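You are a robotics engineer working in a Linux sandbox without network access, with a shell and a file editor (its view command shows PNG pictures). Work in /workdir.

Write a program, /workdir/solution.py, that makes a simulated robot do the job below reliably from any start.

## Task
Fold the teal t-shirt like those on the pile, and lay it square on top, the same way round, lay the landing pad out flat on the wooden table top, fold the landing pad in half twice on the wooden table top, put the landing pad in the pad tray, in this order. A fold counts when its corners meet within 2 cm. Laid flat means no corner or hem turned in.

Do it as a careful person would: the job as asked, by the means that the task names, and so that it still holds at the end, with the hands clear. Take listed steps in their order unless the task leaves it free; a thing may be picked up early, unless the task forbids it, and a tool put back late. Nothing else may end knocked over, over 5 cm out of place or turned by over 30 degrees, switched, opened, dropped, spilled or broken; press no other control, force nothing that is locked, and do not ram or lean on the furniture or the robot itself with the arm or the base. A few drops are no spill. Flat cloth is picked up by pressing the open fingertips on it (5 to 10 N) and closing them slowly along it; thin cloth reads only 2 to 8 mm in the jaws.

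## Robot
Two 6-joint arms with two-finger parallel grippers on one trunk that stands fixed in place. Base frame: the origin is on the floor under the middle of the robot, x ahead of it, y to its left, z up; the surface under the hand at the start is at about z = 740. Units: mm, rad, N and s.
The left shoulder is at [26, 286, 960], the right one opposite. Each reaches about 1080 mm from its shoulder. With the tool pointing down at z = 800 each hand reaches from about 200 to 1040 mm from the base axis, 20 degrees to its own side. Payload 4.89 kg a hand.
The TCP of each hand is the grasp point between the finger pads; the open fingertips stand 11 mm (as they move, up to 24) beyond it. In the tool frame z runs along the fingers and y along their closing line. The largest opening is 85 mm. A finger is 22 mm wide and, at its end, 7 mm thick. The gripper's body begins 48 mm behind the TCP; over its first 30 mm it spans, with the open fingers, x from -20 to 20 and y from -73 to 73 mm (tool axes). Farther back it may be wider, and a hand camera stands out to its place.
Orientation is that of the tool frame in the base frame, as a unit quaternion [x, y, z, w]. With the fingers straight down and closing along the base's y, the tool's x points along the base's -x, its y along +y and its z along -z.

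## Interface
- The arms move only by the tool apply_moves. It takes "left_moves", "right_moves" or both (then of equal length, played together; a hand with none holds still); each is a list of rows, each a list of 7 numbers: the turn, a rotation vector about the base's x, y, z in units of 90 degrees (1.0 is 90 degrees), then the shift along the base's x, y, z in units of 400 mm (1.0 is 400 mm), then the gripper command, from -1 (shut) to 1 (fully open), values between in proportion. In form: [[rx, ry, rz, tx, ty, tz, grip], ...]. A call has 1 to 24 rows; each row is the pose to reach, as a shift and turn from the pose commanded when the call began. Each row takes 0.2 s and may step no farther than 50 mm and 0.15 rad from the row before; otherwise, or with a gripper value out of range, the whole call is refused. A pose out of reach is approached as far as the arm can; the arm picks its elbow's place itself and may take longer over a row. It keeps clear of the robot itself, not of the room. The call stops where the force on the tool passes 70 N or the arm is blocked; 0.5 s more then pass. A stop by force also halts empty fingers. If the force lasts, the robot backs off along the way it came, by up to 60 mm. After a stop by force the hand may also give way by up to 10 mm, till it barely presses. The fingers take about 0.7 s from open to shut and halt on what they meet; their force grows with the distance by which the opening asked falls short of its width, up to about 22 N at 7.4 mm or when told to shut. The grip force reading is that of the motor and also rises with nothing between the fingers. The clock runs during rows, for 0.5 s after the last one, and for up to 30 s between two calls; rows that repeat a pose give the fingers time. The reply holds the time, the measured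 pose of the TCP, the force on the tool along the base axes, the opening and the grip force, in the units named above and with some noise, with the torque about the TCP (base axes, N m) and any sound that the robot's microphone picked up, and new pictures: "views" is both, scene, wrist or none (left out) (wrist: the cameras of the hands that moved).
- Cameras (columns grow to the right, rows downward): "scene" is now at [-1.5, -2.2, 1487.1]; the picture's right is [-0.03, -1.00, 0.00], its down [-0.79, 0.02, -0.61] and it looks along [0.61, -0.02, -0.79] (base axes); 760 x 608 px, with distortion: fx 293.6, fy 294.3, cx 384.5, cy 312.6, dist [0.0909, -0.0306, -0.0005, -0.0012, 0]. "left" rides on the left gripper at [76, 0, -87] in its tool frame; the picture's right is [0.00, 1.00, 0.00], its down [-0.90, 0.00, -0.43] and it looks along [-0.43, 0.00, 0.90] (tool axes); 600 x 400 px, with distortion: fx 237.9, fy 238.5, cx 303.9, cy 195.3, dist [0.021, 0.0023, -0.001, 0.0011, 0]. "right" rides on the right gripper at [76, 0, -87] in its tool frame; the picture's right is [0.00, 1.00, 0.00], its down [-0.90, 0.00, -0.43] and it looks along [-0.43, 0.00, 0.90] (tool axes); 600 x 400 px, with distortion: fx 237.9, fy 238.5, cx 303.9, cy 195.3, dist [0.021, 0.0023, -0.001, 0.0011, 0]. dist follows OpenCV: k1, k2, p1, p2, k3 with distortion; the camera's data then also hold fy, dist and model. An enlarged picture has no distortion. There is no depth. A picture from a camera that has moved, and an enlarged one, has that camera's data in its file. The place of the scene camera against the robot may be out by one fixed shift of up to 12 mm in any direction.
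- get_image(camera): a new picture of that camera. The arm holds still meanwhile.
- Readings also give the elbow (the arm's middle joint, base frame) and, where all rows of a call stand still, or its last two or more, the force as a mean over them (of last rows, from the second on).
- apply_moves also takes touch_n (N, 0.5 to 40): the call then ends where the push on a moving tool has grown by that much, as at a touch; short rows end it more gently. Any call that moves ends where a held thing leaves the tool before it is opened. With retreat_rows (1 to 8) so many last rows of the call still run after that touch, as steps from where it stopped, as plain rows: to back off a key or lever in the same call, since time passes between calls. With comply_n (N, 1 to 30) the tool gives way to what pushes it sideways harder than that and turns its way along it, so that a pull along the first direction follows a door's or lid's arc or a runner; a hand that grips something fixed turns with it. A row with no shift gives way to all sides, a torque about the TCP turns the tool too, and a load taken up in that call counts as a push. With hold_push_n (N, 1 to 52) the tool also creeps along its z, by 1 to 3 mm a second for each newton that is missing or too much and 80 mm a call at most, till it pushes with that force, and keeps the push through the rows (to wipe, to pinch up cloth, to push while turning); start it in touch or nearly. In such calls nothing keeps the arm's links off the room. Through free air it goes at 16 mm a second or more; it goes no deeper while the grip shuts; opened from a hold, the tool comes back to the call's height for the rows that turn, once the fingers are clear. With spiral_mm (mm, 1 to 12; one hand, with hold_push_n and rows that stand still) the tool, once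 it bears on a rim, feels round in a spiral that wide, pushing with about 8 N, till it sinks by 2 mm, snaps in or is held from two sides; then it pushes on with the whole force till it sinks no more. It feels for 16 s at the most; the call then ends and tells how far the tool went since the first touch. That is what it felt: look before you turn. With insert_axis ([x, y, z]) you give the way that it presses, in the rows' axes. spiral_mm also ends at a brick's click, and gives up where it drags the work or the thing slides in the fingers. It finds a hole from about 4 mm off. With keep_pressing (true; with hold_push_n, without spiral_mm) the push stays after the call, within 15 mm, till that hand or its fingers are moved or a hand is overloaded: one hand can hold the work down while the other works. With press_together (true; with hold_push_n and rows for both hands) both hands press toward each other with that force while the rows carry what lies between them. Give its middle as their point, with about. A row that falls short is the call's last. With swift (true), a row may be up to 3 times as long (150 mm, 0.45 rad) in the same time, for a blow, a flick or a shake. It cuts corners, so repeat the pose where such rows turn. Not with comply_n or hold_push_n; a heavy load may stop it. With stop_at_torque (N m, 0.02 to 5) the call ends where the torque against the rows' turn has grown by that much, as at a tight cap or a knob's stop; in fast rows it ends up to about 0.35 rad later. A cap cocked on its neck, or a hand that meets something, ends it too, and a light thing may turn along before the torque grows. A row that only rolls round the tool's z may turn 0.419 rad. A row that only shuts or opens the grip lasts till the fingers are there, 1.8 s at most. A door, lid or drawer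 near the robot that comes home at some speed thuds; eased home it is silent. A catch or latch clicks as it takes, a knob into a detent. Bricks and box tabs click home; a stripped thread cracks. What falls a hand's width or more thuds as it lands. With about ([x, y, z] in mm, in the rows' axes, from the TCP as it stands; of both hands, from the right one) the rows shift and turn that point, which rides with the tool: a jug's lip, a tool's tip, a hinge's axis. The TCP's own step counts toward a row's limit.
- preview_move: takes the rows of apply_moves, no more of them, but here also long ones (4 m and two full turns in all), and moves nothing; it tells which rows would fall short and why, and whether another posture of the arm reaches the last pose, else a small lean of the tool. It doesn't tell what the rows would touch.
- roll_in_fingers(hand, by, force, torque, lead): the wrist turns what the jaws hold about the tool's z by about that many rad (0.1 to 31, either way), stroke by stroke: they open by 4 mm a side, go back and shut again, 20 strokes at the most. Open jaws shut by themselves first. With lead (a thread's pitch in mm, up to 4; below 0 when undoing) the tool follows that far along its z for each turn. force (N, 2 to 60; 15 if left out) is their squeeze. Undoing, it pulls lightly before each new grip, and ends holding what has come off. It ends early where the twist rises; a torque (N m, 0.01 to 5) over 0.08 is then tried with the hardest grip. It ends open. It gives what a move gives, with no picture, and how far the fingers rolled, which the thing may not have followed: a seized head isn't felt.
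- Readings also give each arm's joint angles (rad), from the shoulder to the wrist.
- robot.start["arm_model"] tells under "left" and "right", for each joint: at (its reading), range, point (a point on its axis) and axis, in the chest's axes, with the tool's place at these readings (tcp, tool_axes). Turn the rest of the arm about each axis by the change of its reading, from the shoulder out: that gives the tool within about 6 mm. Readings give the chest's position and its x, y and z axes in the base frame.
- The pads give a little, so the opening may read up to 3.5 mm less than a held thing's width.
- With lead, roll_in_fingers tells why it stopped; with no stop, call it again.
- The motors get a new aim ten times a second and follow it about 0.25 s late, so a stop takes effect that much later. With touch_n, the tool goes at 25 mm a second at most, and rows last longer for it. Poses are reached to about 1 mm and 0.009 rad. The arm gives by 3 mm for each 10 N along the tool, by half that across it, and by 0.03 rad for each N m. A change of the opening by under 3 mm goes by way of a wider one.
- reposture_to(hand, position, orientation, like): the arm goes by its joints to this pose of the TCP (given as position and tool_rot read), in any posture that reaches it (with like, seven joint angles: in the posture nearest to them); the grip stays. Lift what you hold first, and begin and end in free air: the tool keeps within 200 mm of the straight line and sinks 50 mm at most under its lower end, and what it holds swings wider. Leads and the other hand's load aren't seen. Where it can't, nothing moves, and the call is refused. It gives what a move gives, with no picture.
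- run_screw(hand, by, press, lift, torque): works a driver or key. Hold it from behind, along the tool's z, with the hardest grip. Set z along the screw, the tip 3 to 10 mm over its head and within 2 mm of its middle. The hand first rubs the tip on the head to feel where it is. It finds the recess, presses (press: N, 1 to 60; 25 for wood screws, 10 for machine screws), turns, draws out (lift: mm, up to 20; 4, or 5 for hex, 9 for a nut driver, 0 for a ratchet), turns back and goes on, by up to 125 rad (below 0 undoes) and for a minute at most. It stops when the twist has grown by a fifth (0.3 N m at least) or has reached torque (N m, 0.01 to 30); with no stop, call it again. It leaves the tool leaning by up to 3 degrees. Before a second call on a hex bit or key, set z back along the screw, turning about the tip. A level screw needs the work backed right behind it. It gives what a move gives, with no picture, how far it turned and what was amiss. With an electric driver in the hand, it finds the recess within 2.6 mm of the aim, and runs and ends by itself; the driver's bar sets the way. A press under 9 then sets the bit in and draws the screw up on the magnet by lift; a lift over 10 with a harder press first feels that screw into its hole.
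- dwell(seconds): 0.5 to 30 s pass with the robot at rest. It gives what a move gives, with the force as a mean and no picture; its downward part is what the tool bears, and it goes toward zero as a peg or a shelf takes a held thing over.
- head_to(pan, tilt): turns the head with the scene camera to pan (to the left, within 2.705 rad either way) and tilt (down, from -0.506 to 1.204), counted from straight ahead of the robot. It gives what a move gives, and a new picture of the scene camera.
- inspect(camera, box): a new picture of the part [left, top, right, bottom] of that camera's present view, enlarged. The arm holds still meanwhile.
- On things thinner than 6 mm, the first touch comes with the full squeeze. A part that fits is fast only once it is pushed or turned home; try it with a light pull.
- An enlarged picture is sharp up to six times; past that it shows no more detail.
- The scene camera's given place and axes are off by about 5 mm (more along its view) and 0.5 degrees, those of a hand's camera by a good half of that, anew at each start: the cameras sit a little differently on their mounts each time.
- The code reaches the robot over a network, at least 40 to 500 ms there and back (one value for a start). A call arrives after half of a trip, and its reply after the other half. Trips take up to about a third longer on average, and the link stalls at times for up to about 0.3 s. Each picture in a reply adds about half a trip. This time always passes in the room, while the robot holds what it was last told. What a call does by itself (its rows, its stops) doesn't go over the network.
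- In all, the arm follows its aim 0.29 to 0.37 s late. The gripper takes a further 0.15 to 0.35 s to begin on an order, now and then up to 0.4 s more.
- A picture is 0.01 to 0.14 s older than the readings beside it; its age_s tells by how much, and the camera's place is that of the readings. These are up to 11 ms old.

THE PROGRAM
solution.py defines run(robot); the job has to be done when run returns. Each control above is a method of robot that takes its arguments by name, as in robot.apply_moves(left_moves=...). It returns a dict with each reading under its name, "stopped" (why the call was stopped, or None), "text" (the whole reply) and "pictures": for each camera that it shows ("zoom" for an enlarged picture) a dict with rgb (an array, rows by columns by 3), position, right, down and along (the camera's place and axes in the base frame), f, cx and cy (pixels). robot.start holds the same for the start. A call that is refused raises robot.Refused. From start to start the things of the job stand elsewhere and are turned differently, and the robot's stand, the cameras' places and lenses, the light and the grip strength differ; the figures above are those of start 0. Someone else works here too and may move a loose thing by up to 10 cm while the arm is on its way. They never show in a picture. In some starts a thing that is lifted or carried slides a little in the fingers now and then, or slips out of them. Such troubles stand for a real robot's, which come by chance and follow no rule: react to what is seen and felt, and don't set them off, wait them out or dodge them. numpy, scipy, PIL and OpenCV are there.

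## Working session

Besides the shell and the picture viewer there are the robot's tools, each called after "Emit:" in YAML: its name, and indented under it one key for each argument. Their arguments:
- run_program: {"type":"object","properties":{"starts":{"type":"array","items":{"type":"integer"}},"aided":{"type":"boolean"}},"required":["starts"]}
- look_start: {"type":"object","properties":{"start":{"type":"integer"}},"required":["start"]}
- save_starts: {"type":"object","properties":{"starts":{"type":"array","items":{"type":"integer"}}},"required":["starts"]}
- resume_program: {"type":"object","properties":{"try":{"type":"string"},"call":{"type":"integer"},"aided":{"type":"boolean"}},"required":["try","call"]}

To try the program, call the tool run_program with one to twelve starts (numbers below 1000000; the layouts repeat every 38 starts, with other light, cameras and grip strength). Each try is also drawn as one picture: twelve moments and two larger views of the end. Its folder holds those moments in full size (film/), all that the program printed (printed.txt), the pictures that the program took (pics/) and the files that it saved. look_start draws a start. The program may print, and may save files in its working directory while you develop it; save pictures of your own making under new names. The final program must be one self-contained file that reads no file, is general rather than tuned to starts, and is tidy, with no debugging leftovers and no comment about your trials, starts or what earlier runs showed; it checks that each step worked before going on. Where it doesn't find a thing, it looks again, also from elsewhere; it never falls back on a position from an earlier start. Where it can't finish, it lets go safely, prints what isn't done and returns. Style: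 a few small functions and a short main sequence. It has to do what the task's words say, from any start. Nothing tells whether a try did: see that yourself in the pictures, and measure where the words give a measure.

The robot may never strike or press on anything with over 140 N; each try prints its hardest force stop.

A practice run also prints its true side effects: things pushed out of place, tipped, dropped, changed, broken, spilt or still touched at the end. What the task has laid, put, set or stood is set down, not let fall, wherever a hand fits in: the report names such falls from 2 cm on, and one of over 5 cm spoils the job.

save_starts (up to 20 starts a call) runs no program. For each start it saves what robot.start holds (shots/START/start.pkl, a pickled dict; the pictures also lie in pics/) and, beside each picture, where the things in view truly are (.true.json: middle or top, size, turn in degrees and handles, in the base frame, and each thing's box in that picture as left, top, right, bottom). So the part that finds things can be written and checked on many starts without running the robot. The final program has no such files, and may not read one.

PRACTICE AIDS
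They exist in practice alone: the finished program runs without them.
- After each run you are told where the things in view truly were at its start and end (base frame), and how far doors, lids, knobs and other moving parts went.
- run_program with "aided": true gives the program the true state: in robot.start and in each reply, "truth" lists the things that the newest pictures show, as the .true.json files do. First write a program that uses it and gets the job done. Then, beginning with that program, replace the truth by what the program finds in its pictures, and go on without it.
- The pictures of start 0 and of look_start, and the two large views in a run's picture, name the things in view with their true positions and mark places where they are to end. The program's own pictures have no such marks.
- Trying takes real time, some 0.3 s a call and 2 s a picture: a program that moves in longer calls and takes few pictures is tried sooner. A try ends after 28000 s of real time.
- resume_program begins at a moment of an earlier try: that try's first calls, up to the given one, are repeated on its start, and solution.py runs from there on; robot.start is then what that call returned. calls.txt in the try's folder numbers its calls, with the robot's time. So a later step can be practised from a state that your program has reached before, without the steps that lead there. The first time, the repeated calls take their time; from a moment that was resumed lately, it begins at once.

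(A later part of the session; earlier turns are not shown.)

```bash
cd /workdir && wc -l src/* && ls dev tools
```

```text
  110 src/00_head.py
  179 src/10_arms.py
  157 src/20_eye.py
  146 src/30_cloth.py
   74 src/40_shirt.py
  154 src/50_flat.py
   72 src/60_fold.py
   33 src/70_job.py
  925 total
dev:
base.py
dbg.py
e1.py
e10.py
e2.py
e3.py
e4.py
e5.py
e6.py
e7.py
e8.py
e9.py
errs.py
ident.py
once.py
padonly.py
quick.py
real.py
res.py
spy.py
v14.py
v16.py
v17.py
v18.py
v19.py
v20.py
v21.py
v22.py
v23.py
v24.py
v25.py
v26.py
v31.py
v36.py
v40.py
v41.py
v42.py
v43.py
v45.py
v46.py
v49.py
v50.py
v51.py
v57.py
v58.py
v59.py
v60.py
x.py
y.py

tools:
brief.sh
build.sh
calchk.py
crop.py
ed.py
errs.py
feas.py
fitarm.py
flat.py
grips.py
hang.py
last.sh
layers.py
lib.py
m.sh
mont.py
pad.sh
pb.sh
plan.py
plan2.py
plan3.py
probe.py
probe2.py
qb.sh
rb.sh
roll.py
starts.py
starts2.py
steps.sh
sub.py
toptest.py
tow.py
tow2.py
tow3.py
trace.py
traypos.py
tread.py
vis.py
```

```bash
cd /workdir && cat src/00_head.py src/10_arms.py src/20_eye.py
```

```text
"""Folds the t-shirt onto the pile; lays the landing pad out, folds it twice and puts it in its tray.

For a fold, two hands pinch the cloth on the fold line, lift it till it hangs, and lay it down again;
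only the pad's second fold is rolled over. The folded things are drawn into their places by one hand.
"""
import itertools

import cv2
import numpy as np
from scipy import ndimage
from scipy.optimize import least_squares
from scipy.spatial.transform import Rotation as Rot

HANDS = ("left", "right")
SIDE = {"left": 1, "right": -1}
SHOULDER = {hand: np.array([60.0, 420.0 * side, 960.0]) for hand, side in SIDE.items()}
UP = np.array([0.0, 0.0, 1.0])
QUARTER = np.pi / 2
TABLE = 740.0               # height of the table top
TIP = 24.0                  # shut fingertips beyond the TCP
REACH = 803.0               # usable stretch from shoulder to wrist
PAD_SIDE = 380.0
BARE_CORNER = 108.0         # from a corner of the pad to its print
PILE_TOP = 42.0
TRAY_RIM = 35.0
TRAY_FLOOR = 4.0
MEET = 20.0                 # corners this close count as meeting


class Failed(Exception):
    """A step did not work out."""


def require(condition, otherwise):
    if not condition:
        raise Failed(otherwise)


# ---------------------------------------------------------------- geometry

def unit(angle):
    return np.array([np.cos(angle), np.sin(angle)])


def heading(v):
    return float(np.arctan2(v[1], v[0]))


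def wrap(angle, period=2 * np.pi):
    return (angle + period / 2) % period - period / 2


def area(outline):
    return cv2.contourArea(np.float32(outline))


def hull(outline):
    return cv2.convexHull(np.float32(outline))[:, 0]


def depth(outline, point):
    """How far the point lies inside the outline."""
    return cv2.pointPolygonTest(np.float32(outline), (float(point[0]), float(point[1])), True)


def evenly(outline, step=3.0):
    ring = np.vstack([outline, outline[:1]])
    way = np.r_[0, np.cumsum(np.linalg.norm(np.diff(ring, axis=0), axis=1))]
    return np.stack([np.interp(np.arange(0, way[-1] + 1e-6, step), way, axis) for axis in ring.T], 1)


class Frame:
    """A rectangle on the table: u runs along its angle, v to the left of that."""

    def __init__(self, centre, angle, size=(0, 0)):
        self.centre, self.angle, self.size = np.array(centre, float), angle, np.array(size, float)
        self.axes = np.array([unit(angle), unit(angle + QUARTER)])

    @classmethod
    def fitted(cls, outline, near):
        """The rectangle that follows an outline's sides, with u the direction closest to `near`."""
        chords = (outline - np.roll(outline, 12, 0)) @ [1, 1j]
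        axes = cls((0, 0), near + wrap(np.angle((chords ** 4).sum()) / 4 - near, QUARTER))
        low, high = np.percentile(axes.local(outline), [5, 95], axis=0)
        return cls(axes.at(*(low + high) / 2), axes.angle, high - low)

    def at(self, u, v=0.0):
        return self.centre + (u, v) @ self.axes

    def local(self, points):
        return (points - self.centre) @ self.axes.T

    def turned(self, quarters):
        return Frame(self.centre, self.angle + quarters * QUARTER, np.roll(self.size, quarters))

    def lengthwise(self):
        """The same rectangle with u along its long side, away from the robot."""
        return self.turned(-1 if self.angle > 0 else 1) if self.size[1] > 1.4 * self.size[0] else self

    def edges(self, outline, u):
        """The v of the outline's left and right edge at u."""
        local = self.local(outline)
        off = np.abs(local[:, 0] - u)
        across = local[off < off.min() + 5, 1]
        return np.array([across.max(), across.min()])

    def rim(self):
        return evenly(self.centre + np.array([(1, 1), (-1, 1), (-1, -1), (1, -1)]) * self.size / 2 @ self.axes, 24)


# ---------------------------------------------------------------- arms

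def pose(xy, height, yaw=0.0, lean=(0, 0), opening=0.0):
    """Fingertips at xy and height over the table; the wrist leans toward `lean` (rad)."""
    return np.array([xy[0], xy[1], height, yaw, lean[0], lean[1], opening], float)


def moved(p, by=(0, 0, 0), opening=None):
    return np.r_[p[:3] + by, p[3:6], p[6] if opening is None else opening]


def shortfall(opening):
    """How far open fingertips stay short of shut ones."""
    return 13 * (opening / 85) ** 2.3


def rotation(p):
    return Rot.from_rotvec([-p[5], p[4], 0]) * Rot.from_quat([-np.sin(p[3] / 2), np.cos(p[3] / 2), 0, 0])


def tcp(p):
    return p[:3] + TABLE * UP - rotation(p).apply(TIP * UP)


def arm_shape(hand, p):
    """The arm's stretch, its pan angle and balls (x, y, z, radius) that cover its links."""
    tx, ty, tz = rotation(p).as_matrix().T
    base = SHOULDER[hand]
    tip = p[:3] + TABLE * UP
    wrist = tip - 266 * tz
    span = max(np.hypot(*(wrist - base)[:2]), 135)
    pan = heading(wrist - base) + SIDE[hand] * np.arcsin(134 / span)
    out, left = np.r_[unit(pan), 0], np.r_[unit(pan + np.pi / 2), 0]
    inward = -SIDE[hand] * left
    link = np.cross(tz, left)
    link /= np.linalg.norm(link)
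    knuckle = wrist - 100 * link
    far, high = (knuckle - base) @ out, (knuckle - base)[2]
    stretch = np.hypot(far, high)
    rise = np.arctan2(high, far) + np.arccos(np.clip((stretch ** 2 + 425 ** 2 - 392 ** 2) / (850 * stretch), -1, 1))
    elbow = base + 425 * (np.cos(rise) * out + np.sin(rise) * UP)
    rods = [(base - 120 * UP, base, 70, 3), (base, base + 150 * inward, 90, 3),
            (base + 138 * inward, elbow + 138 * inward, 64, 9), (elbow, elbow + 150 * inward, 98, 3),
            (elbow, knuckle - 127 * inward, 44, 9), (knuckle - 145 * inward, knuckle, 44, 4),
            (knuckle - 20 * link, wrist, 44, 4), (wrist - 20 * tz, tip - 110 * tz, 44, 5),
            (tip - 90 * tz - 42 * ty, tip - 90 * tz + 42 * ty, 26, 3),
            (tip - 115 * tz + 50 * tx, tip - 115 * tz + 80 * tx, 25, 2), (tip - 50 * tz, tip - 12 * tz, 18, 2)]
    balls = [np.c_[np.linspace(a, b, n), np.full(n, r)] for a, b, r, n in rods]
    return stretch, pan, np.vstack(balls)


def reaching(hand, p):
    """The pose, leaned toward the shoulder as far as it takes to reach it; open jaws stay level if they can."""
    home, across = unit(heading(SHOULDER[hand][:2] - p[:2])), unit(p[3])
    if p[6] and abs(home @ across) > 0.55:
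        home = np.sign(home @ across) * across
    p = p.copy()
    for _ in range(40):
        if arm_shape(hand, p)[0] <= REACH:
            break
        p[4:6] += 0.03 * home
    return p


def arm_gap(step):
    a, b = (arm_shape(h, step[h])[2] for h in HANDS)
    return (np.linalg.norm(a[:, None, :3] - b[None, :, :3], axis=2) - a[:, None, 3] - b[None, :, 3]).min()


def eased(step, gap=15):
    """The step, with the wrists leaned so that the arms reach it and keep apart."""
    for lean in np.arange(0, 0.5, 0.04):
        poses = {h: reaching(h, p + pose((0, 0), 0, 0, (0, SIDE[h] * lean))) for h, p in step.items()}
        if len(poses) < 2 or arm_gap(poses) > gap:
            break
    return poses


def straight(start, end, pace):
    """The rows from one step to another."""
    change = {h: end[h] - start[h] for h in start}
    n = int(max(max(np.linalg.norm(d[:3]) / pace, np.linalg.norm(d[3:6]) / 0.11) for d in change.values())) + 1
    return [{h: start[h] + change[h] * (i + 1) / n for h in start} for i in range(n)]


def feasible(step):
    """Whether the two arms can take these poses with little leaning, and with none where the jaws are open to pinch."""
    for hand, p in step.items():
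        spare = 0 if p[6] else 70 + 0.2 * p[2]
        stretch, pan, balls = arm_shape(hand, p)
        cramped = np.linalg.norm(p[:2] - SHOULDER[hand][:2]) < 308 or stretch < 180 + 45 * np.linalg.norm(p[4:6])
        low = (balls[3:-7] @ (0, 0, 1, -1)).min() < TABLE + 30
        if cramped or low or stretch > REACH + spare or abs(p[3] - pan) > 3:
            return False
    return arm_gap({h: reaching(h, p) for h, p in step.items()}) > 15


def parked(hand, aside=0):
    return pose((560 - aside, 580 + aside if hand == "left" else -680 - aside / 2), 300)


class Arms:
    """Moves the hands through poses, each step given as {hand: pose}."""

    def __init__(self, robot):
        self.robot, self.state, self.laden = robot, robot.start, {}
        self.grip = {h: self.opening(h) if self.opening(h) > 18 else 0.0 for h in HANDS}

    def opening(self, hand):
        return self.state[hand + "_opening"]

    def at(self, hand):
        rot = Rot.from_quat(self.state[hand + "_tool_rot"])
        back = -rot.apply(UP)
        lean = back[:2] / np.sinc(np.arccos(min(back[2], 1.0)) / np.pi)
        ahead = (Rot.from_rotvec([lean[1], -lean[0], 0]) * rot).apply([-1, 0, 0])
        tip = np.array(self.state[hand + "_position"]) - TIP * back
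        pan = -SIDE[hand] * self.state[hand + "_joint angles"][0]
        return pose(tip, tip[2] - TABLE, pan + wrap(heading(ahead) - pan), lean, self.grip[hand])

    def play(self, rows, **options):
        moves = {}
        for h in rows[0]:
            now = self.at(h)
            moves[h + "_moves"] = [np.r_[(rotation(r[h]) * rotation(now).inv()).as_rotvec() / (np.pi / 2),
                                         (tcp(r[h]) - tcp(now)) / 400,
                                         np.clip(r[h][6] / 42.5 - 1, -1, 1)].tolist() for r in rows]
        self.state = self.robot.apply_moves(**moves, **options)
        self.grip.update({h: p[6] for h, p in rows[-1].items()})

    def go(self, *steps, pace=42):
        """Runs through the steps at `pace` mm a row, and goes on if cloth slips from a hand."""
        rows = [{h: self.at(h) for h in steps[0]}]
        for step in steps:
            way = straight(rows[-1], eased(step), pace)
            if len(step) == 2 and min(map(arm_gap, way)) < 10:
                way = straight(rows[-1], eased(min(way, key=arm_gap), 30), pace)
                way += straight(way[-1], eased(step), pace)
            rows += way
        del rows[0]
        while rows:
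            self.play(rows[:24])
            misses = [max(np.linalg.norm((self.at(h) - p)[:6] * np.repeat([1, 150], 3)) for h, p in row.items())
                      for row in rows[:24]]
            if "left the tool" in (self.state["stopped"] or ""):
                return self.go(*rows[np.argmin(misses):], pace=pace + 1)
            require(not self.state["stopped"] and misses[-1] < 16, "an arm was held up")
            rows = rows[24:]

    def park(self, aside=0):
        """Takes the hands out of the head camera's view."""
        self.put_down()
        risen = {h: pose(p, max(p[2], 150), p[3]) for h, p in zip(HANDS, map(self.at, HANDS))}
        if any(np.linalg.norm((risen[h] - parked(h, aside))[:3]) > 10 for h in HANDS):
            self.go(risen, {h: parked(h, aside) for h in HANDS})

    def holding(self, hands):
        return all(self.opening(h) > 0.8 for h in hands)

    def tension(self):
        """The pull of what is stretched between the hands."""
        pull = np.subtract(self.state["right_wrist_force"], self.state["left_wrist_force"])
        return pull[:2] @ unit(heading(self.at("left") - self.at("right"))) / 2

    def let_go(self, opening, hands=HANDS):
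        opened = {h: moved(self.at(h), opening=opening) for h in self.laden if h in hands}
        self.laden = {h: self.at(h) for h in self.laden if h not in hands}
        self.play([opened])
        self.go({h: moved(p, -rotation(p).apply(40 * UP)) for h, p in opened.items()}, pace=15)

    def put_down(self):
        """Takes whatever the hands hold back to where it lay, lowers it till they touch, and lets go."""
        if self.laden:
            self.go({h: np.r_[p[:2], self.at(h)[2], p[3:6], 0] for h, p in self.laden.items()})
            now = {h: self.at(h) for h in self.laden}
            self.play(straight(now, {h: moved(p, min(15 - p[2], 0) * UP) for h, p in now.items()}, 20), touch_n=4)
            self.let_go(50)


# ---------------------------------------------------------------- pictures

# log(red / green) and log(blue / green), counted from those of the wood
TINTS = {"wood": (0, 0), "face": (0.43, -0.49), "back": (0.43, -0.17), "grey": (-0.22, 0.35),
         "teal": (-0.8, 0.42), "blue": (-0.69, 0.9), "joint": (-0.58, 0.57)}
COLOURS = {"t-shirt": ["teal"], "pad": ["face", "back"], "tray": ["blue"]}


def project(cam, points):
    seen = (np.asarray(points, float) - cam["position"]) @ np.c_[cam["right"], cam["down"], cam["along"]]
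    flat = seen[..., :2] / np.maximum(seen[..., 2:], 1)
    k1, k2 = cam.get("dist", (0, 0))[:2]
    r2 = np.minimum((flat ** 2).sum(-1, keepdims=True), 2)
    return flat * (1 + k1 * r2 + k2 * r2 ** 2) * cam["f"] + (cam["cx"], cam["cy"])


def raised(xy, height):
    xy = np.atleast_2d(xy)
    return np.c_[xy, np.full(len(xy), TABLE + height)]


def corrected(cam, error):
    turn = Rot.from_rotvec(error[3:])
    return {**cam, "position": cam["position"] + error[:3], **{k: turn.apply(cam[k]) for k in ("right", "down", "along")}}


def morph(mask, how, size):
    return cv2.morphologyEx(np.uint8(mask), how, cv2.getStructuringElement(cv2.MORPH_ELLIPSE, (size | 1, size | 1)))


class View:
    """An undistorted picture with its pixels sorted by colour."""

    def __init__(self, cam):
        self.cam = cam
        self.logs = np.log(cv2.GaussianBlur(np.float32(cam["rgb"]), (0, 0), 1) + 4)
        tint = self.logs[..., ::2] - self.logs[..., 1:2]
        wood = np.abs(tint - (0.24, -0.39)).max(-1) < 0.16
        tint -= np.median(tint[wood], 0) if wood.any() else (0.24, -0.39)
        self.light = self.logs[..., 1] - np.median(self.logs[wood | ~wood.any(), 1])
        self.kind = np.argmin([np.linalg.norm(tint - t, axis=-1) for t in TINTS.values()], 0)
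        self.kind[self.mask("wood") & (self.light < -0.9)] = list(TINTS).index("grey")

    def mask(self, *tints):
        return np.isin(self.kind, [list(TINTS).index(t) for t in tints])

    def shows(self, tints, places, height=0):
        """Which of these places on the table show one of the tints."""
        pixels = project(self.cam, raised(places, height))
        return ndimage.map_coordinates(np.uint8(self.mask(*tints)), pixels.T[::-1], order=0) > 0

    def on_plane(self, pixels, height):
        c = self.cam
        flat = (np.atleast_2d(pixels) - (c["cx"], c["cy"])) / c["f"]
        rays = flat @ [c["right"], c["down"]] + c["along"]
        return c["position"][:2] + rays[:, :2] * (TABLE + height - c["position"][2]) / np.minimum(rays[:, 2:], -0.05)

    def traced(self, mask, height, least):
        """The outlines in mm of a mask's patches of at least that area, the largest first."""
        found = sorted(cv2.findContours(mask, cv2.RETR_EXTERNAL, cv2.CHAIN_APPROX_NONE)[0], key=cv2.contourArea)
        outlines = [self.on_plane(c[:, 0], height) for c in found[::-1]]
        return [evenly(o) for o in outlines if area(o) > least and np.linalg.norm(o.mean(0)) < 1400]

    def outlines(self, tints, height, least=12000):
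        """The outlines of the patches of these tints with their white print."""
        mask = morph(self.mask(*tints), cv2.MORPH_OPEN, 3)
        white = self.mask("grey") & (self.light > 0) & morph(mask, cv2.MORPH_DILATE, int(self.cam["f"] / 22))
        if "face" in tints:
            mask = morph(mask | morph(white, cv2.MORPH_OPEN, 3), cv2.MORPH_CLOSE, 7)
        return self.traced(mask, height, least)

    def layers(self, height):
        """The outlines of the stretches of the pad's face that no edge crosses."""
        light = self.logs[..., :2].mean(-1)
        edges = ndimage.gaussian_gradient_magnitude(light - ndimage.gaussian_filter(light, 4), 1) > 6 / self.cam["f"]
        return self.traced(morph(self.mask("face") & ~edges, cv2.MORPH_OPEN, 7), height, 300)


class Eye:
    """Finds things on the table in enlarged pictures."""

    def __init__(self, robot, arms):
        self.robot, self.arms, self.error, self.pan = robot, arms, np.zeros(6), None

    def turn(self, pan):
        if pan != self.pan:
            self.pan, self.scene = pan, self.robot.head_to(pan=pan - 0.1, tilt=0.92)["pictures"]["scene"]

    def look(self, places=None, height=0):
        size = np.array(self.scene["rgb"].shape[1::-1])
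        box = np.r_[0, 0, size]
        if places is not None:
            pixels = project(self.scene, raised(places, height))
            low = np.clip(pixels.min(0) - 25, 0, size - 60)
            box = np.r_[low, np.clip(pixels.max(0) + 25, low + 60, size)]
        zoom = self.robot.inspect(camera="scene", box=box.astype(int).tolist())["pictures"]["zoom"]
        return View(corrected(zoom, self.error))

    def from_hand(self, hand, box=(0, 0, 600, 400)):
        return View(self.robot.inspect(camera=hand, box=list(box))["pictures"]["zoom"])

    def find(self, thing, height, near=None):
        """The outline of a thing: the patch of its colour that is nearest to a place, or else the largest."""
        for aside, pan in ((0, 0), (200, 0), (200, 0.45), (200, -0.45)):
            self.arms.park(aside)
            self.turn(pan)
            patches = self.look().outlines(COLOURS[thing], height)
            patches = [o for o in patches if near is None or depth(o, near) > -90]
            if not patches:
                continue
            rough = patches[0] if near is None else max(patches, key=lambda o: depth(o, near))
            self.view = self.look(rough, height)
            patches = [o for o in self.view.outlines(COLOURS[thing], height) if depth(hull(o), rough.mean(0)) > 0]
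            if patches:
                return patches[0]
        raise Failed(f"the {thing} is nowhere to be seen")

    def confirm(self, outline, height):
        """Makes sure that no bare table shows where a thing was seen."""
        inward = outline.mean(0) - outline
        inside = outline + 10 * inward / np.linalg.norm(inward, axis=1, keepdims=True)
        inside = [p for p in inside if depth(outline, p) > 5]
        require(self.look(outline, height).shows(["wood"], inside, height).mean() < 0.11, "something has been moved")

    def fingertip(self, p):
        """The camera, the end of the dark fingers at pose p, and the pixel where it shows."""
        view = self.look(Frame(p[:2], 0, (120, 120)).rim(), p[2])
        end = p[:3] + TABLE * UP + rotation(p).apply([11, 0, -7])
        at, back = project(view.cam, [end, end - rotation(p).apply(UP)])
        steps = np.array([at - back, (at - back)[::-1] * (-1, 1)])
        light = view.logs.max(-1)
        pixels = np.stack(np.indices(light.shape)[::-1], -1)
        ahead, aside = np.moveaxis((pixels - at) @ np.linalg.inv(steps), -1, 0)
        near = (np.abs(aside) < 45) & (np.abs(ahead + 10) < 45)
        dark = (light < np.percentile(light[near], 3) + 0.4) & ~view.mask("teal", "blue")
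        dark = near & (morph(dark, cv2.MORPH_OPEN, 7) > 0)
        if not dark.any():
            return None
        last = np.percentile(ahead[dark], 99.5)
        middle = np.percentile(aside[dark & (ahead > last - 10)], [3, 97]).mean()
        return view.cam, end, at + (last, middle) @ steps

    def calibrate(self):
        """Finds how the head camera sits on its mount, from where it sees the fingertips."""
        self.turn(0)
        sights = []
        for spots in (((720, 200), (720, -400)), ((470, 130), (520, -330)), ((480, -80), (740, -240))):
            self.arms.go({h: pose(xy, 90, heading(xy), 0.45 * unit(heading(xy))) for h, xy in zip(HANDS, spots)})
            sights += filter(None, (self.fingertip(self.arms.at(h)) for h in HANDS))
        scale = np.repeat([8, 0.008], 3)

        def misfit(e):
            return np.concatenate([e] + [(project(corrected(c, e * scale), p) - seen) * 1000 / c["f"] for c, p, seen in sights])
        rough = least_squares(misfit, np.zeros(6), loss="soft_l1").x
        self.error += least_squares(misfit, rough, loss="cauchy", f_scale=2).x * scale
```

```bash
cd /workdir && cat src/30_cloth.py src/40_shirt.py
```

```text
# ---------------------------------------------------------------- handling cloth

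# Ways to lay hanging cloth down: (u, height, lean along u, opposed lean) of the hands, in the frame that it is to fill
SIDES_UNDER = [(120, 345, 0), (-75, 151, 0), (70, 14, 0.6)]
HEM_UNDER = [(150, 228, 0), (120, 200, 0), (-95, 25, -0.6)]
SPREAD = [(-220, 460, 0), (-215, 350, 0), (119, 45, 0), (159, 12, 0)]
DOUBLED = [(-150, 210, 0, -0.4), (-85, 160, 0, -0.4), (-10, 85, 0.3, -0.2), (75, 11, 0.6, 0)]
# Ways to draw a pack into its place: (u, v, height) of the hand, counted from where it belongs
ONTO_PILE = [(-110, 0, PILE_TOP + 58), (-22, 0, PILE_TOP + 52), (2, 0, PILE_TOP + 20)]
INTO_TRAY = [(-169, 33, TRAY_RIM + 23), (-67, 13, TRAY_RIM + 3), (0, 0, 12)]
# Turns of the two hands that make their jaws close along u, or across it
ALONG, ACROSS = (-QUARTER, QUARTER), (0, 0)


def abreast(frame, half, u, height, lean=0.0, twist=0.0, turns=ALONG, opening=0.0):
    """Both hands side by side in a frame; they lean apart if they are close."""
    tilt = np.interp(half, (90, 130), (0.2, 0)) * abs(np.sin(turns[0]))
    return {h: pose(frame.at(u, side * half), height, frame.angle + turn,
                    (lean - side * twist, side * tilt) @ frame.axes, opening) for (h, side), turn in zip(SIDE.items(), turns)}


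def between(left, right):
    """The frame and the half distance of two hands at these places."""
    return Frame((left + right) / 2, wrap(heading(left - right) - QUARTER)), np.linalg.norm(left - right) / 2


def halving(frame):
    """Both hands at the line that halves a rectangle."""
    return [abreast(frame.lengthwise(), frame.size.min() / 2 - 20, 0, 0, opening=48)]


class Bench:
    """The robot at its table."""

    def __init__(self, robot):
        self.arms = Arms(robot)
        self.eye = Eye(robot, self.arms)
        self.table, self.seen, self.seen_at, self.pinched = None, {}, {}, []

    def find(self, thing, height, near=None):
        self.seen[thing], self.seen_at[thing] = self.eye.find(thing, height, near), height
        return self.seen[thing]

    def room(self, thing, wish, steps):
        """The frame nearest to the wish that is free for a thing and lets the arms run steps(frame)."""
        others = [hull(o) for name, o in self.seen.items() if name != thing]
        shifts = itertools.product(range(-300, 301, 30), range(-510, 511, 30), range(-300, 301, 75))
        for margin, (x, y, turn) in itertools.product((25, 0), sorted(shifts, key=np.linalg.norm)):
            frame = Frame(wish.centre + (x, y), wish.angle + turn / 500, wish.size)
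            if (all(depth(self.table, p) > margin and all(depth(o, p) < -10 - margin for o in others) for p in frame.rim())
                    and all(map(feasible, steps(frame)))):
                return frame
        raise Failed(f"there is no room for the {thing}")

    def approach(self, thing, grips):
        """Brings the hands over their places, and makes sure that the thing is still there."""
        self.arms.go(*({h: moved(p, z * UP) for h, p in grips.items()} for z in (130, 65)))
        self.eye.confirm(self.seen[thing], self.seen_at[thing])

    def pinch(self, grips, toward=None, push=7.5):
        """Presses the open fingers on the cloth and shuts them; a finger on the side `toward` stays in its place."""
        arms = self.arms
        self.pinched = [p[:2] for p in grips.values()]
        arms.go({h: moved(p, rotation(p).apply(shortfall(p[6]) * UP)) for h, p in grips.items()}, pace=25)
        now = arms.laden = {h: arms.at(h) for h in grips}
        shut = {h: moved(p, opening=0) for h, p in now.items()}
        parts = (0, 0, 1, 1)
        if toward is not None:
            parts = (0, 0, 0.3, 0.55, 0.75, 0.85, 0.92, 1)
            for h, p in now.items():
                jaws = unit(p[3] + QUARTER)
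                shut[h][:2] += np.sign((toward - p[:2]) @ jaws) * (p[6] / 2 - 1.5) * jaws
        arms.play([{h: p + part * (shut[h] - p) for h, p in now.items()} for part in parts], hold_push_n=push)
        arms.play([{h: moved(arms.at(h), 1.5 * UP) for h in grips}] * 3)
        require(arms.holding(grips), "a pinch missed the cloth")

    def unpinch(self, opening, height):
        """Sets the fingertips on the table and opens them along it, which takes the pleat out."""
        now = {h: self.arms.at(h) for h in self.arms.laden}
        self.arms.go(*({h: moved(p, (height - shortfall(o) - p[2]) * UP, o) for h, p in now.items()}
                       for o in (0, 0, opening / 2, opening, opening + 10)), pace=8)
        self.arms.let_go(opening + 10)

    def wipe(self, thing, start, end, push=6):
        """Presses shut fingers on the cloth and slides it along the table."""
        self.approach(thing, start)
        self.arms.go(start, pace=25)
        start, end = eased(start), eased(end)
        self.arms.play([{h: p + (end[h] - p) * part for h, p in start.items()}
                        for part in np.r_[0, 0, np.linspace(0, 1, 14)]], hold_push_n=push)
        self.arms.go({h: moved(self.arms.at(h), 50 * UP) for h in end})

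    def take(self, thing, left, right, height=2, turns=ALONG, slack=15):
        """Pinches cloth at two places, raises it a little and draws it taut."""
        frame, half = between(left, right)
        inward = 22 if turns == ACROSS else 0
        grips = abreast(frame, half, 0, height, turns=turns, opening=48)
        self.approach(thing, grips)
        self.pinch(grips, *((frame.centre, 5.3) if inward else ()))
        for half in half - inward + np.arange(0, slack + 1, 3 if slack < 20 else 6):
            self.arms.go(*[abreast(frame, half, 0, 60, turns=turns)] * 4)
            require(self.arms.holding(HANDS), "the cloth slipped out")
            if self.arms.tension() > 2:
                break

    def lay(self, thing, wish, way, next_steps=halving):
        """Lifts what both hands hold till it hangs, and lays it down near the wish, in reach for the next steps."""
        here, half = between(*(self.arms.at(h)[:2] for h in HANDS))
        half -= max(self.arms.tension() - 4, 0) / 1.5
        turns = [self.arms.at(h)[3] - here.angle for h in HANDS]

        def steps(frame):
            return [abreast(frame, half, *point, turns=turns) for point in way]
        frame = self.room(thing, wish, lambda f: steps(f) + next_steps(f))
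        first, *rest = steps(frame)
        halfway = Frame((3 * here.centre + frame.at(way[0][0])) / 4, (3 * here.angle + frame.angle) / 4)
        self.arms.laden = abreast(frame, half, 0, 0, turns=turns)
        self.arms.go(abreast(halfway, half, 0, way[0][1], turns=turns), *[first] * 5, pace=28)
        require(self.arms.holding(HANDS), "the cloth slipped out")
        self.arms.go(*rest, pace=18 if way[0][1] < 300 else 22)
        self.pinched = [p[:2] for p in rest[-1].values()]
        return frame

    def smooth_out(self, ahead):
        """Undoes the pleats of two pinches: the fingers open on the table while the hands move apart."""
        frame, half = between(*(self.arms.at(h)[:2] for h in HANDS))
        self.arms.go(abreast(frame, half, 0, 2, turns=ACROSS), pace=10)
        self.arms.play([eased(abreast(frame, half + 27 * part, ahead * u, 2 - 4 * part ** 2, turns=ACROSS, opening=54 * part))
                        for part, u in zip((0, 0, 0.2, 0.4, 0.6, 0.8, 1, 1, 1, 1), (0,) * 7 + (7, 14, 21))], hold_push_n=5)
        self.arms.let_go(54)

    def tow(self, hand, pack, goal, onto, way):
        """Draws the folded cloth that a hand holds from the frame `pack` up into the frame `goal`."""
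        held = self.arms.at(hand)

        def at(frame, u, v, height):
            return {hand: pose(frame.at(*pack.local(held[:2]) + (u, v)), height, held[3] + frame.angle - pack.angle)}
        u, v, height = way[0]
        run_up = np.clip(goal.local(pack.centre)[0] + 60, -310, 1.55 * u)
        self.arms.go(at(pack, 3, 0, held[2] + 45), at(goal, run_up, v * run_up / u, height), pace=18)
        require(self.arms.holding([hand]), "the cloth slipped out")
        self.eye.confirm(self.seen[onto], 20)
        self.arms.go(*(at(goal, *point) for point in way), pace=16)
        self.arms.let_go(30)


# ---------------------------------------------------------------- the t-shirt

def survey(bench):
    bench.eye.calibrate()
    bench.arms.park()
    wood = bench.eye.look().outlines(["wood"], 0)
    require(wood, "the table is nowhere to be seen")
    bench.table = hull(np.vstack(wood))
    bench.find("tray", TRAY_RIM - 10)
    bench.find("pad", 2)
    bench.find("t-shirt", 3)
    return find_pile(bench, PILE_TOP - 8)


def find_pile(bench, height):
    """The frame of what tops the pile, as the right hand's camera sees it from above."""
    def seen_from(place):
        bench.arms.go({"right": pose(place + (25, 0), 290, 0, (0.1, 0), 85)})
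        patches = bench.eye.from_hand("right").outlines(COLOURS["t-shirt"], height)
        return [o for o in patches if "t-shirt" not in bench.seen or depth(bench.seen["t-shirt"], o.mean(0)) < -40]
    for place in np.array([(520, -650), (600, -400), (650, -100)]):
        for rough in seen_from(place):
            for outline in seen_from(rough.mean(0)):
                if depth(outline, rough.mean(0)) > 0:
                    bench.seen["pile"] = outline
                    return Frame.fitted(outline, 0)
    raise Failed("the pile is nowhere to be seen")


def fold_sides(bench, pile):
    """Lifts the shirt by its left fold line and lays it down with both sides underneath."""
    outline = bench.find("t-shirt", 3)
    shirt = Frame.fitted(outline, pile.angle)
    require(shirt.size.min() > 1.7 * pile.size[0], "the shirt does not lie spread out")
    hem = -shirt.size[0] / 2
    line = shirt.edges(outline, hem + 100).mean() + 0.45 * pile.size[1]
    shoulder, hem = shirt.turned(-1).edges(outline, -line)
    bench.take("t-shirt", shirt.at(hem + 16, line), shirt.at(shoulder - 18, line), 4, (-QUARTER, -QUARTER))
    wish = Frame(shirt.at(30, -40), 0.87, (pile.size[1], shoulder - hem))
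    laid = bench.lay("t-shirt", wish, SIDES_UNDER)
    bench.arms.let_go(26)
    strip = Frame.fitted(bench.find("t-shirt", 10, laid.centre), laid.angle - QUARTER)
    require(abs(strip.size[1] - pile.size[1]) < 45 and strip.size[0] > 1.7 * pile.size[0], "the shirt's sides are not folded")
    return strip


def fold_across(bench, strip, pile):
    """Lifts the strip by its middle and lays it beside the pile, the hem under the neck."""
    outline = bench.find("t-shirt", 10, strip.centre)
    strip = Frame.fitted(outline, strip.angle)
    require(strip.size[0] > 1.7 * pile.size[0], "the shirt does not lie at full length")
    left, right = strip.edges(outline, 0)
    bench.take("t-shirt", strip.at(0, left - 20), strip.at(0, right + 20), 8, slack=0)
    laid = bench.lay("t-shirt", Frame(pile.at(0, 340), pile.angle, pile.size), HEM_UNDER)
    bench.arms.let_go(26)
    pack = Frame.fitted(bench.find("t-shirt", 16, laid.centre), laid.angle)
    require(np.abs(pack.size - pile.size).max() < 45, "the shirt is not folded across")
    return pack


def stack(bench, pack):
    outline = bench.find("t-shirt", 16, pack.centre)
    pack = Frame.fitted(outline, pack.angle)
    pile = find_pile(bench, PILE_TOP - 8)
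    grip = {"right": pose(pack.at(0, pack.edges(outline, 0)[1] + 9), 7.5, pack.angle, -0.3 * pack.axes[1], 64)}
    bench.approach("t-shirt", grip)
    bench.pinch(grip, pack.centre)
    bench.tow("right", pack.turned(-1), pile.turned(-1), "pile", ONTO_PILE)
    del bench.seen["t-shirt"]
    bench.arms.park()
    top = find_pile(bench, PILE_TOP + 16)
    require(np.linalg.norm(top.centre - pile.centre) < 30 and (top.size < pile.size + 45).all(), "the shirt is not square on the pile")
```

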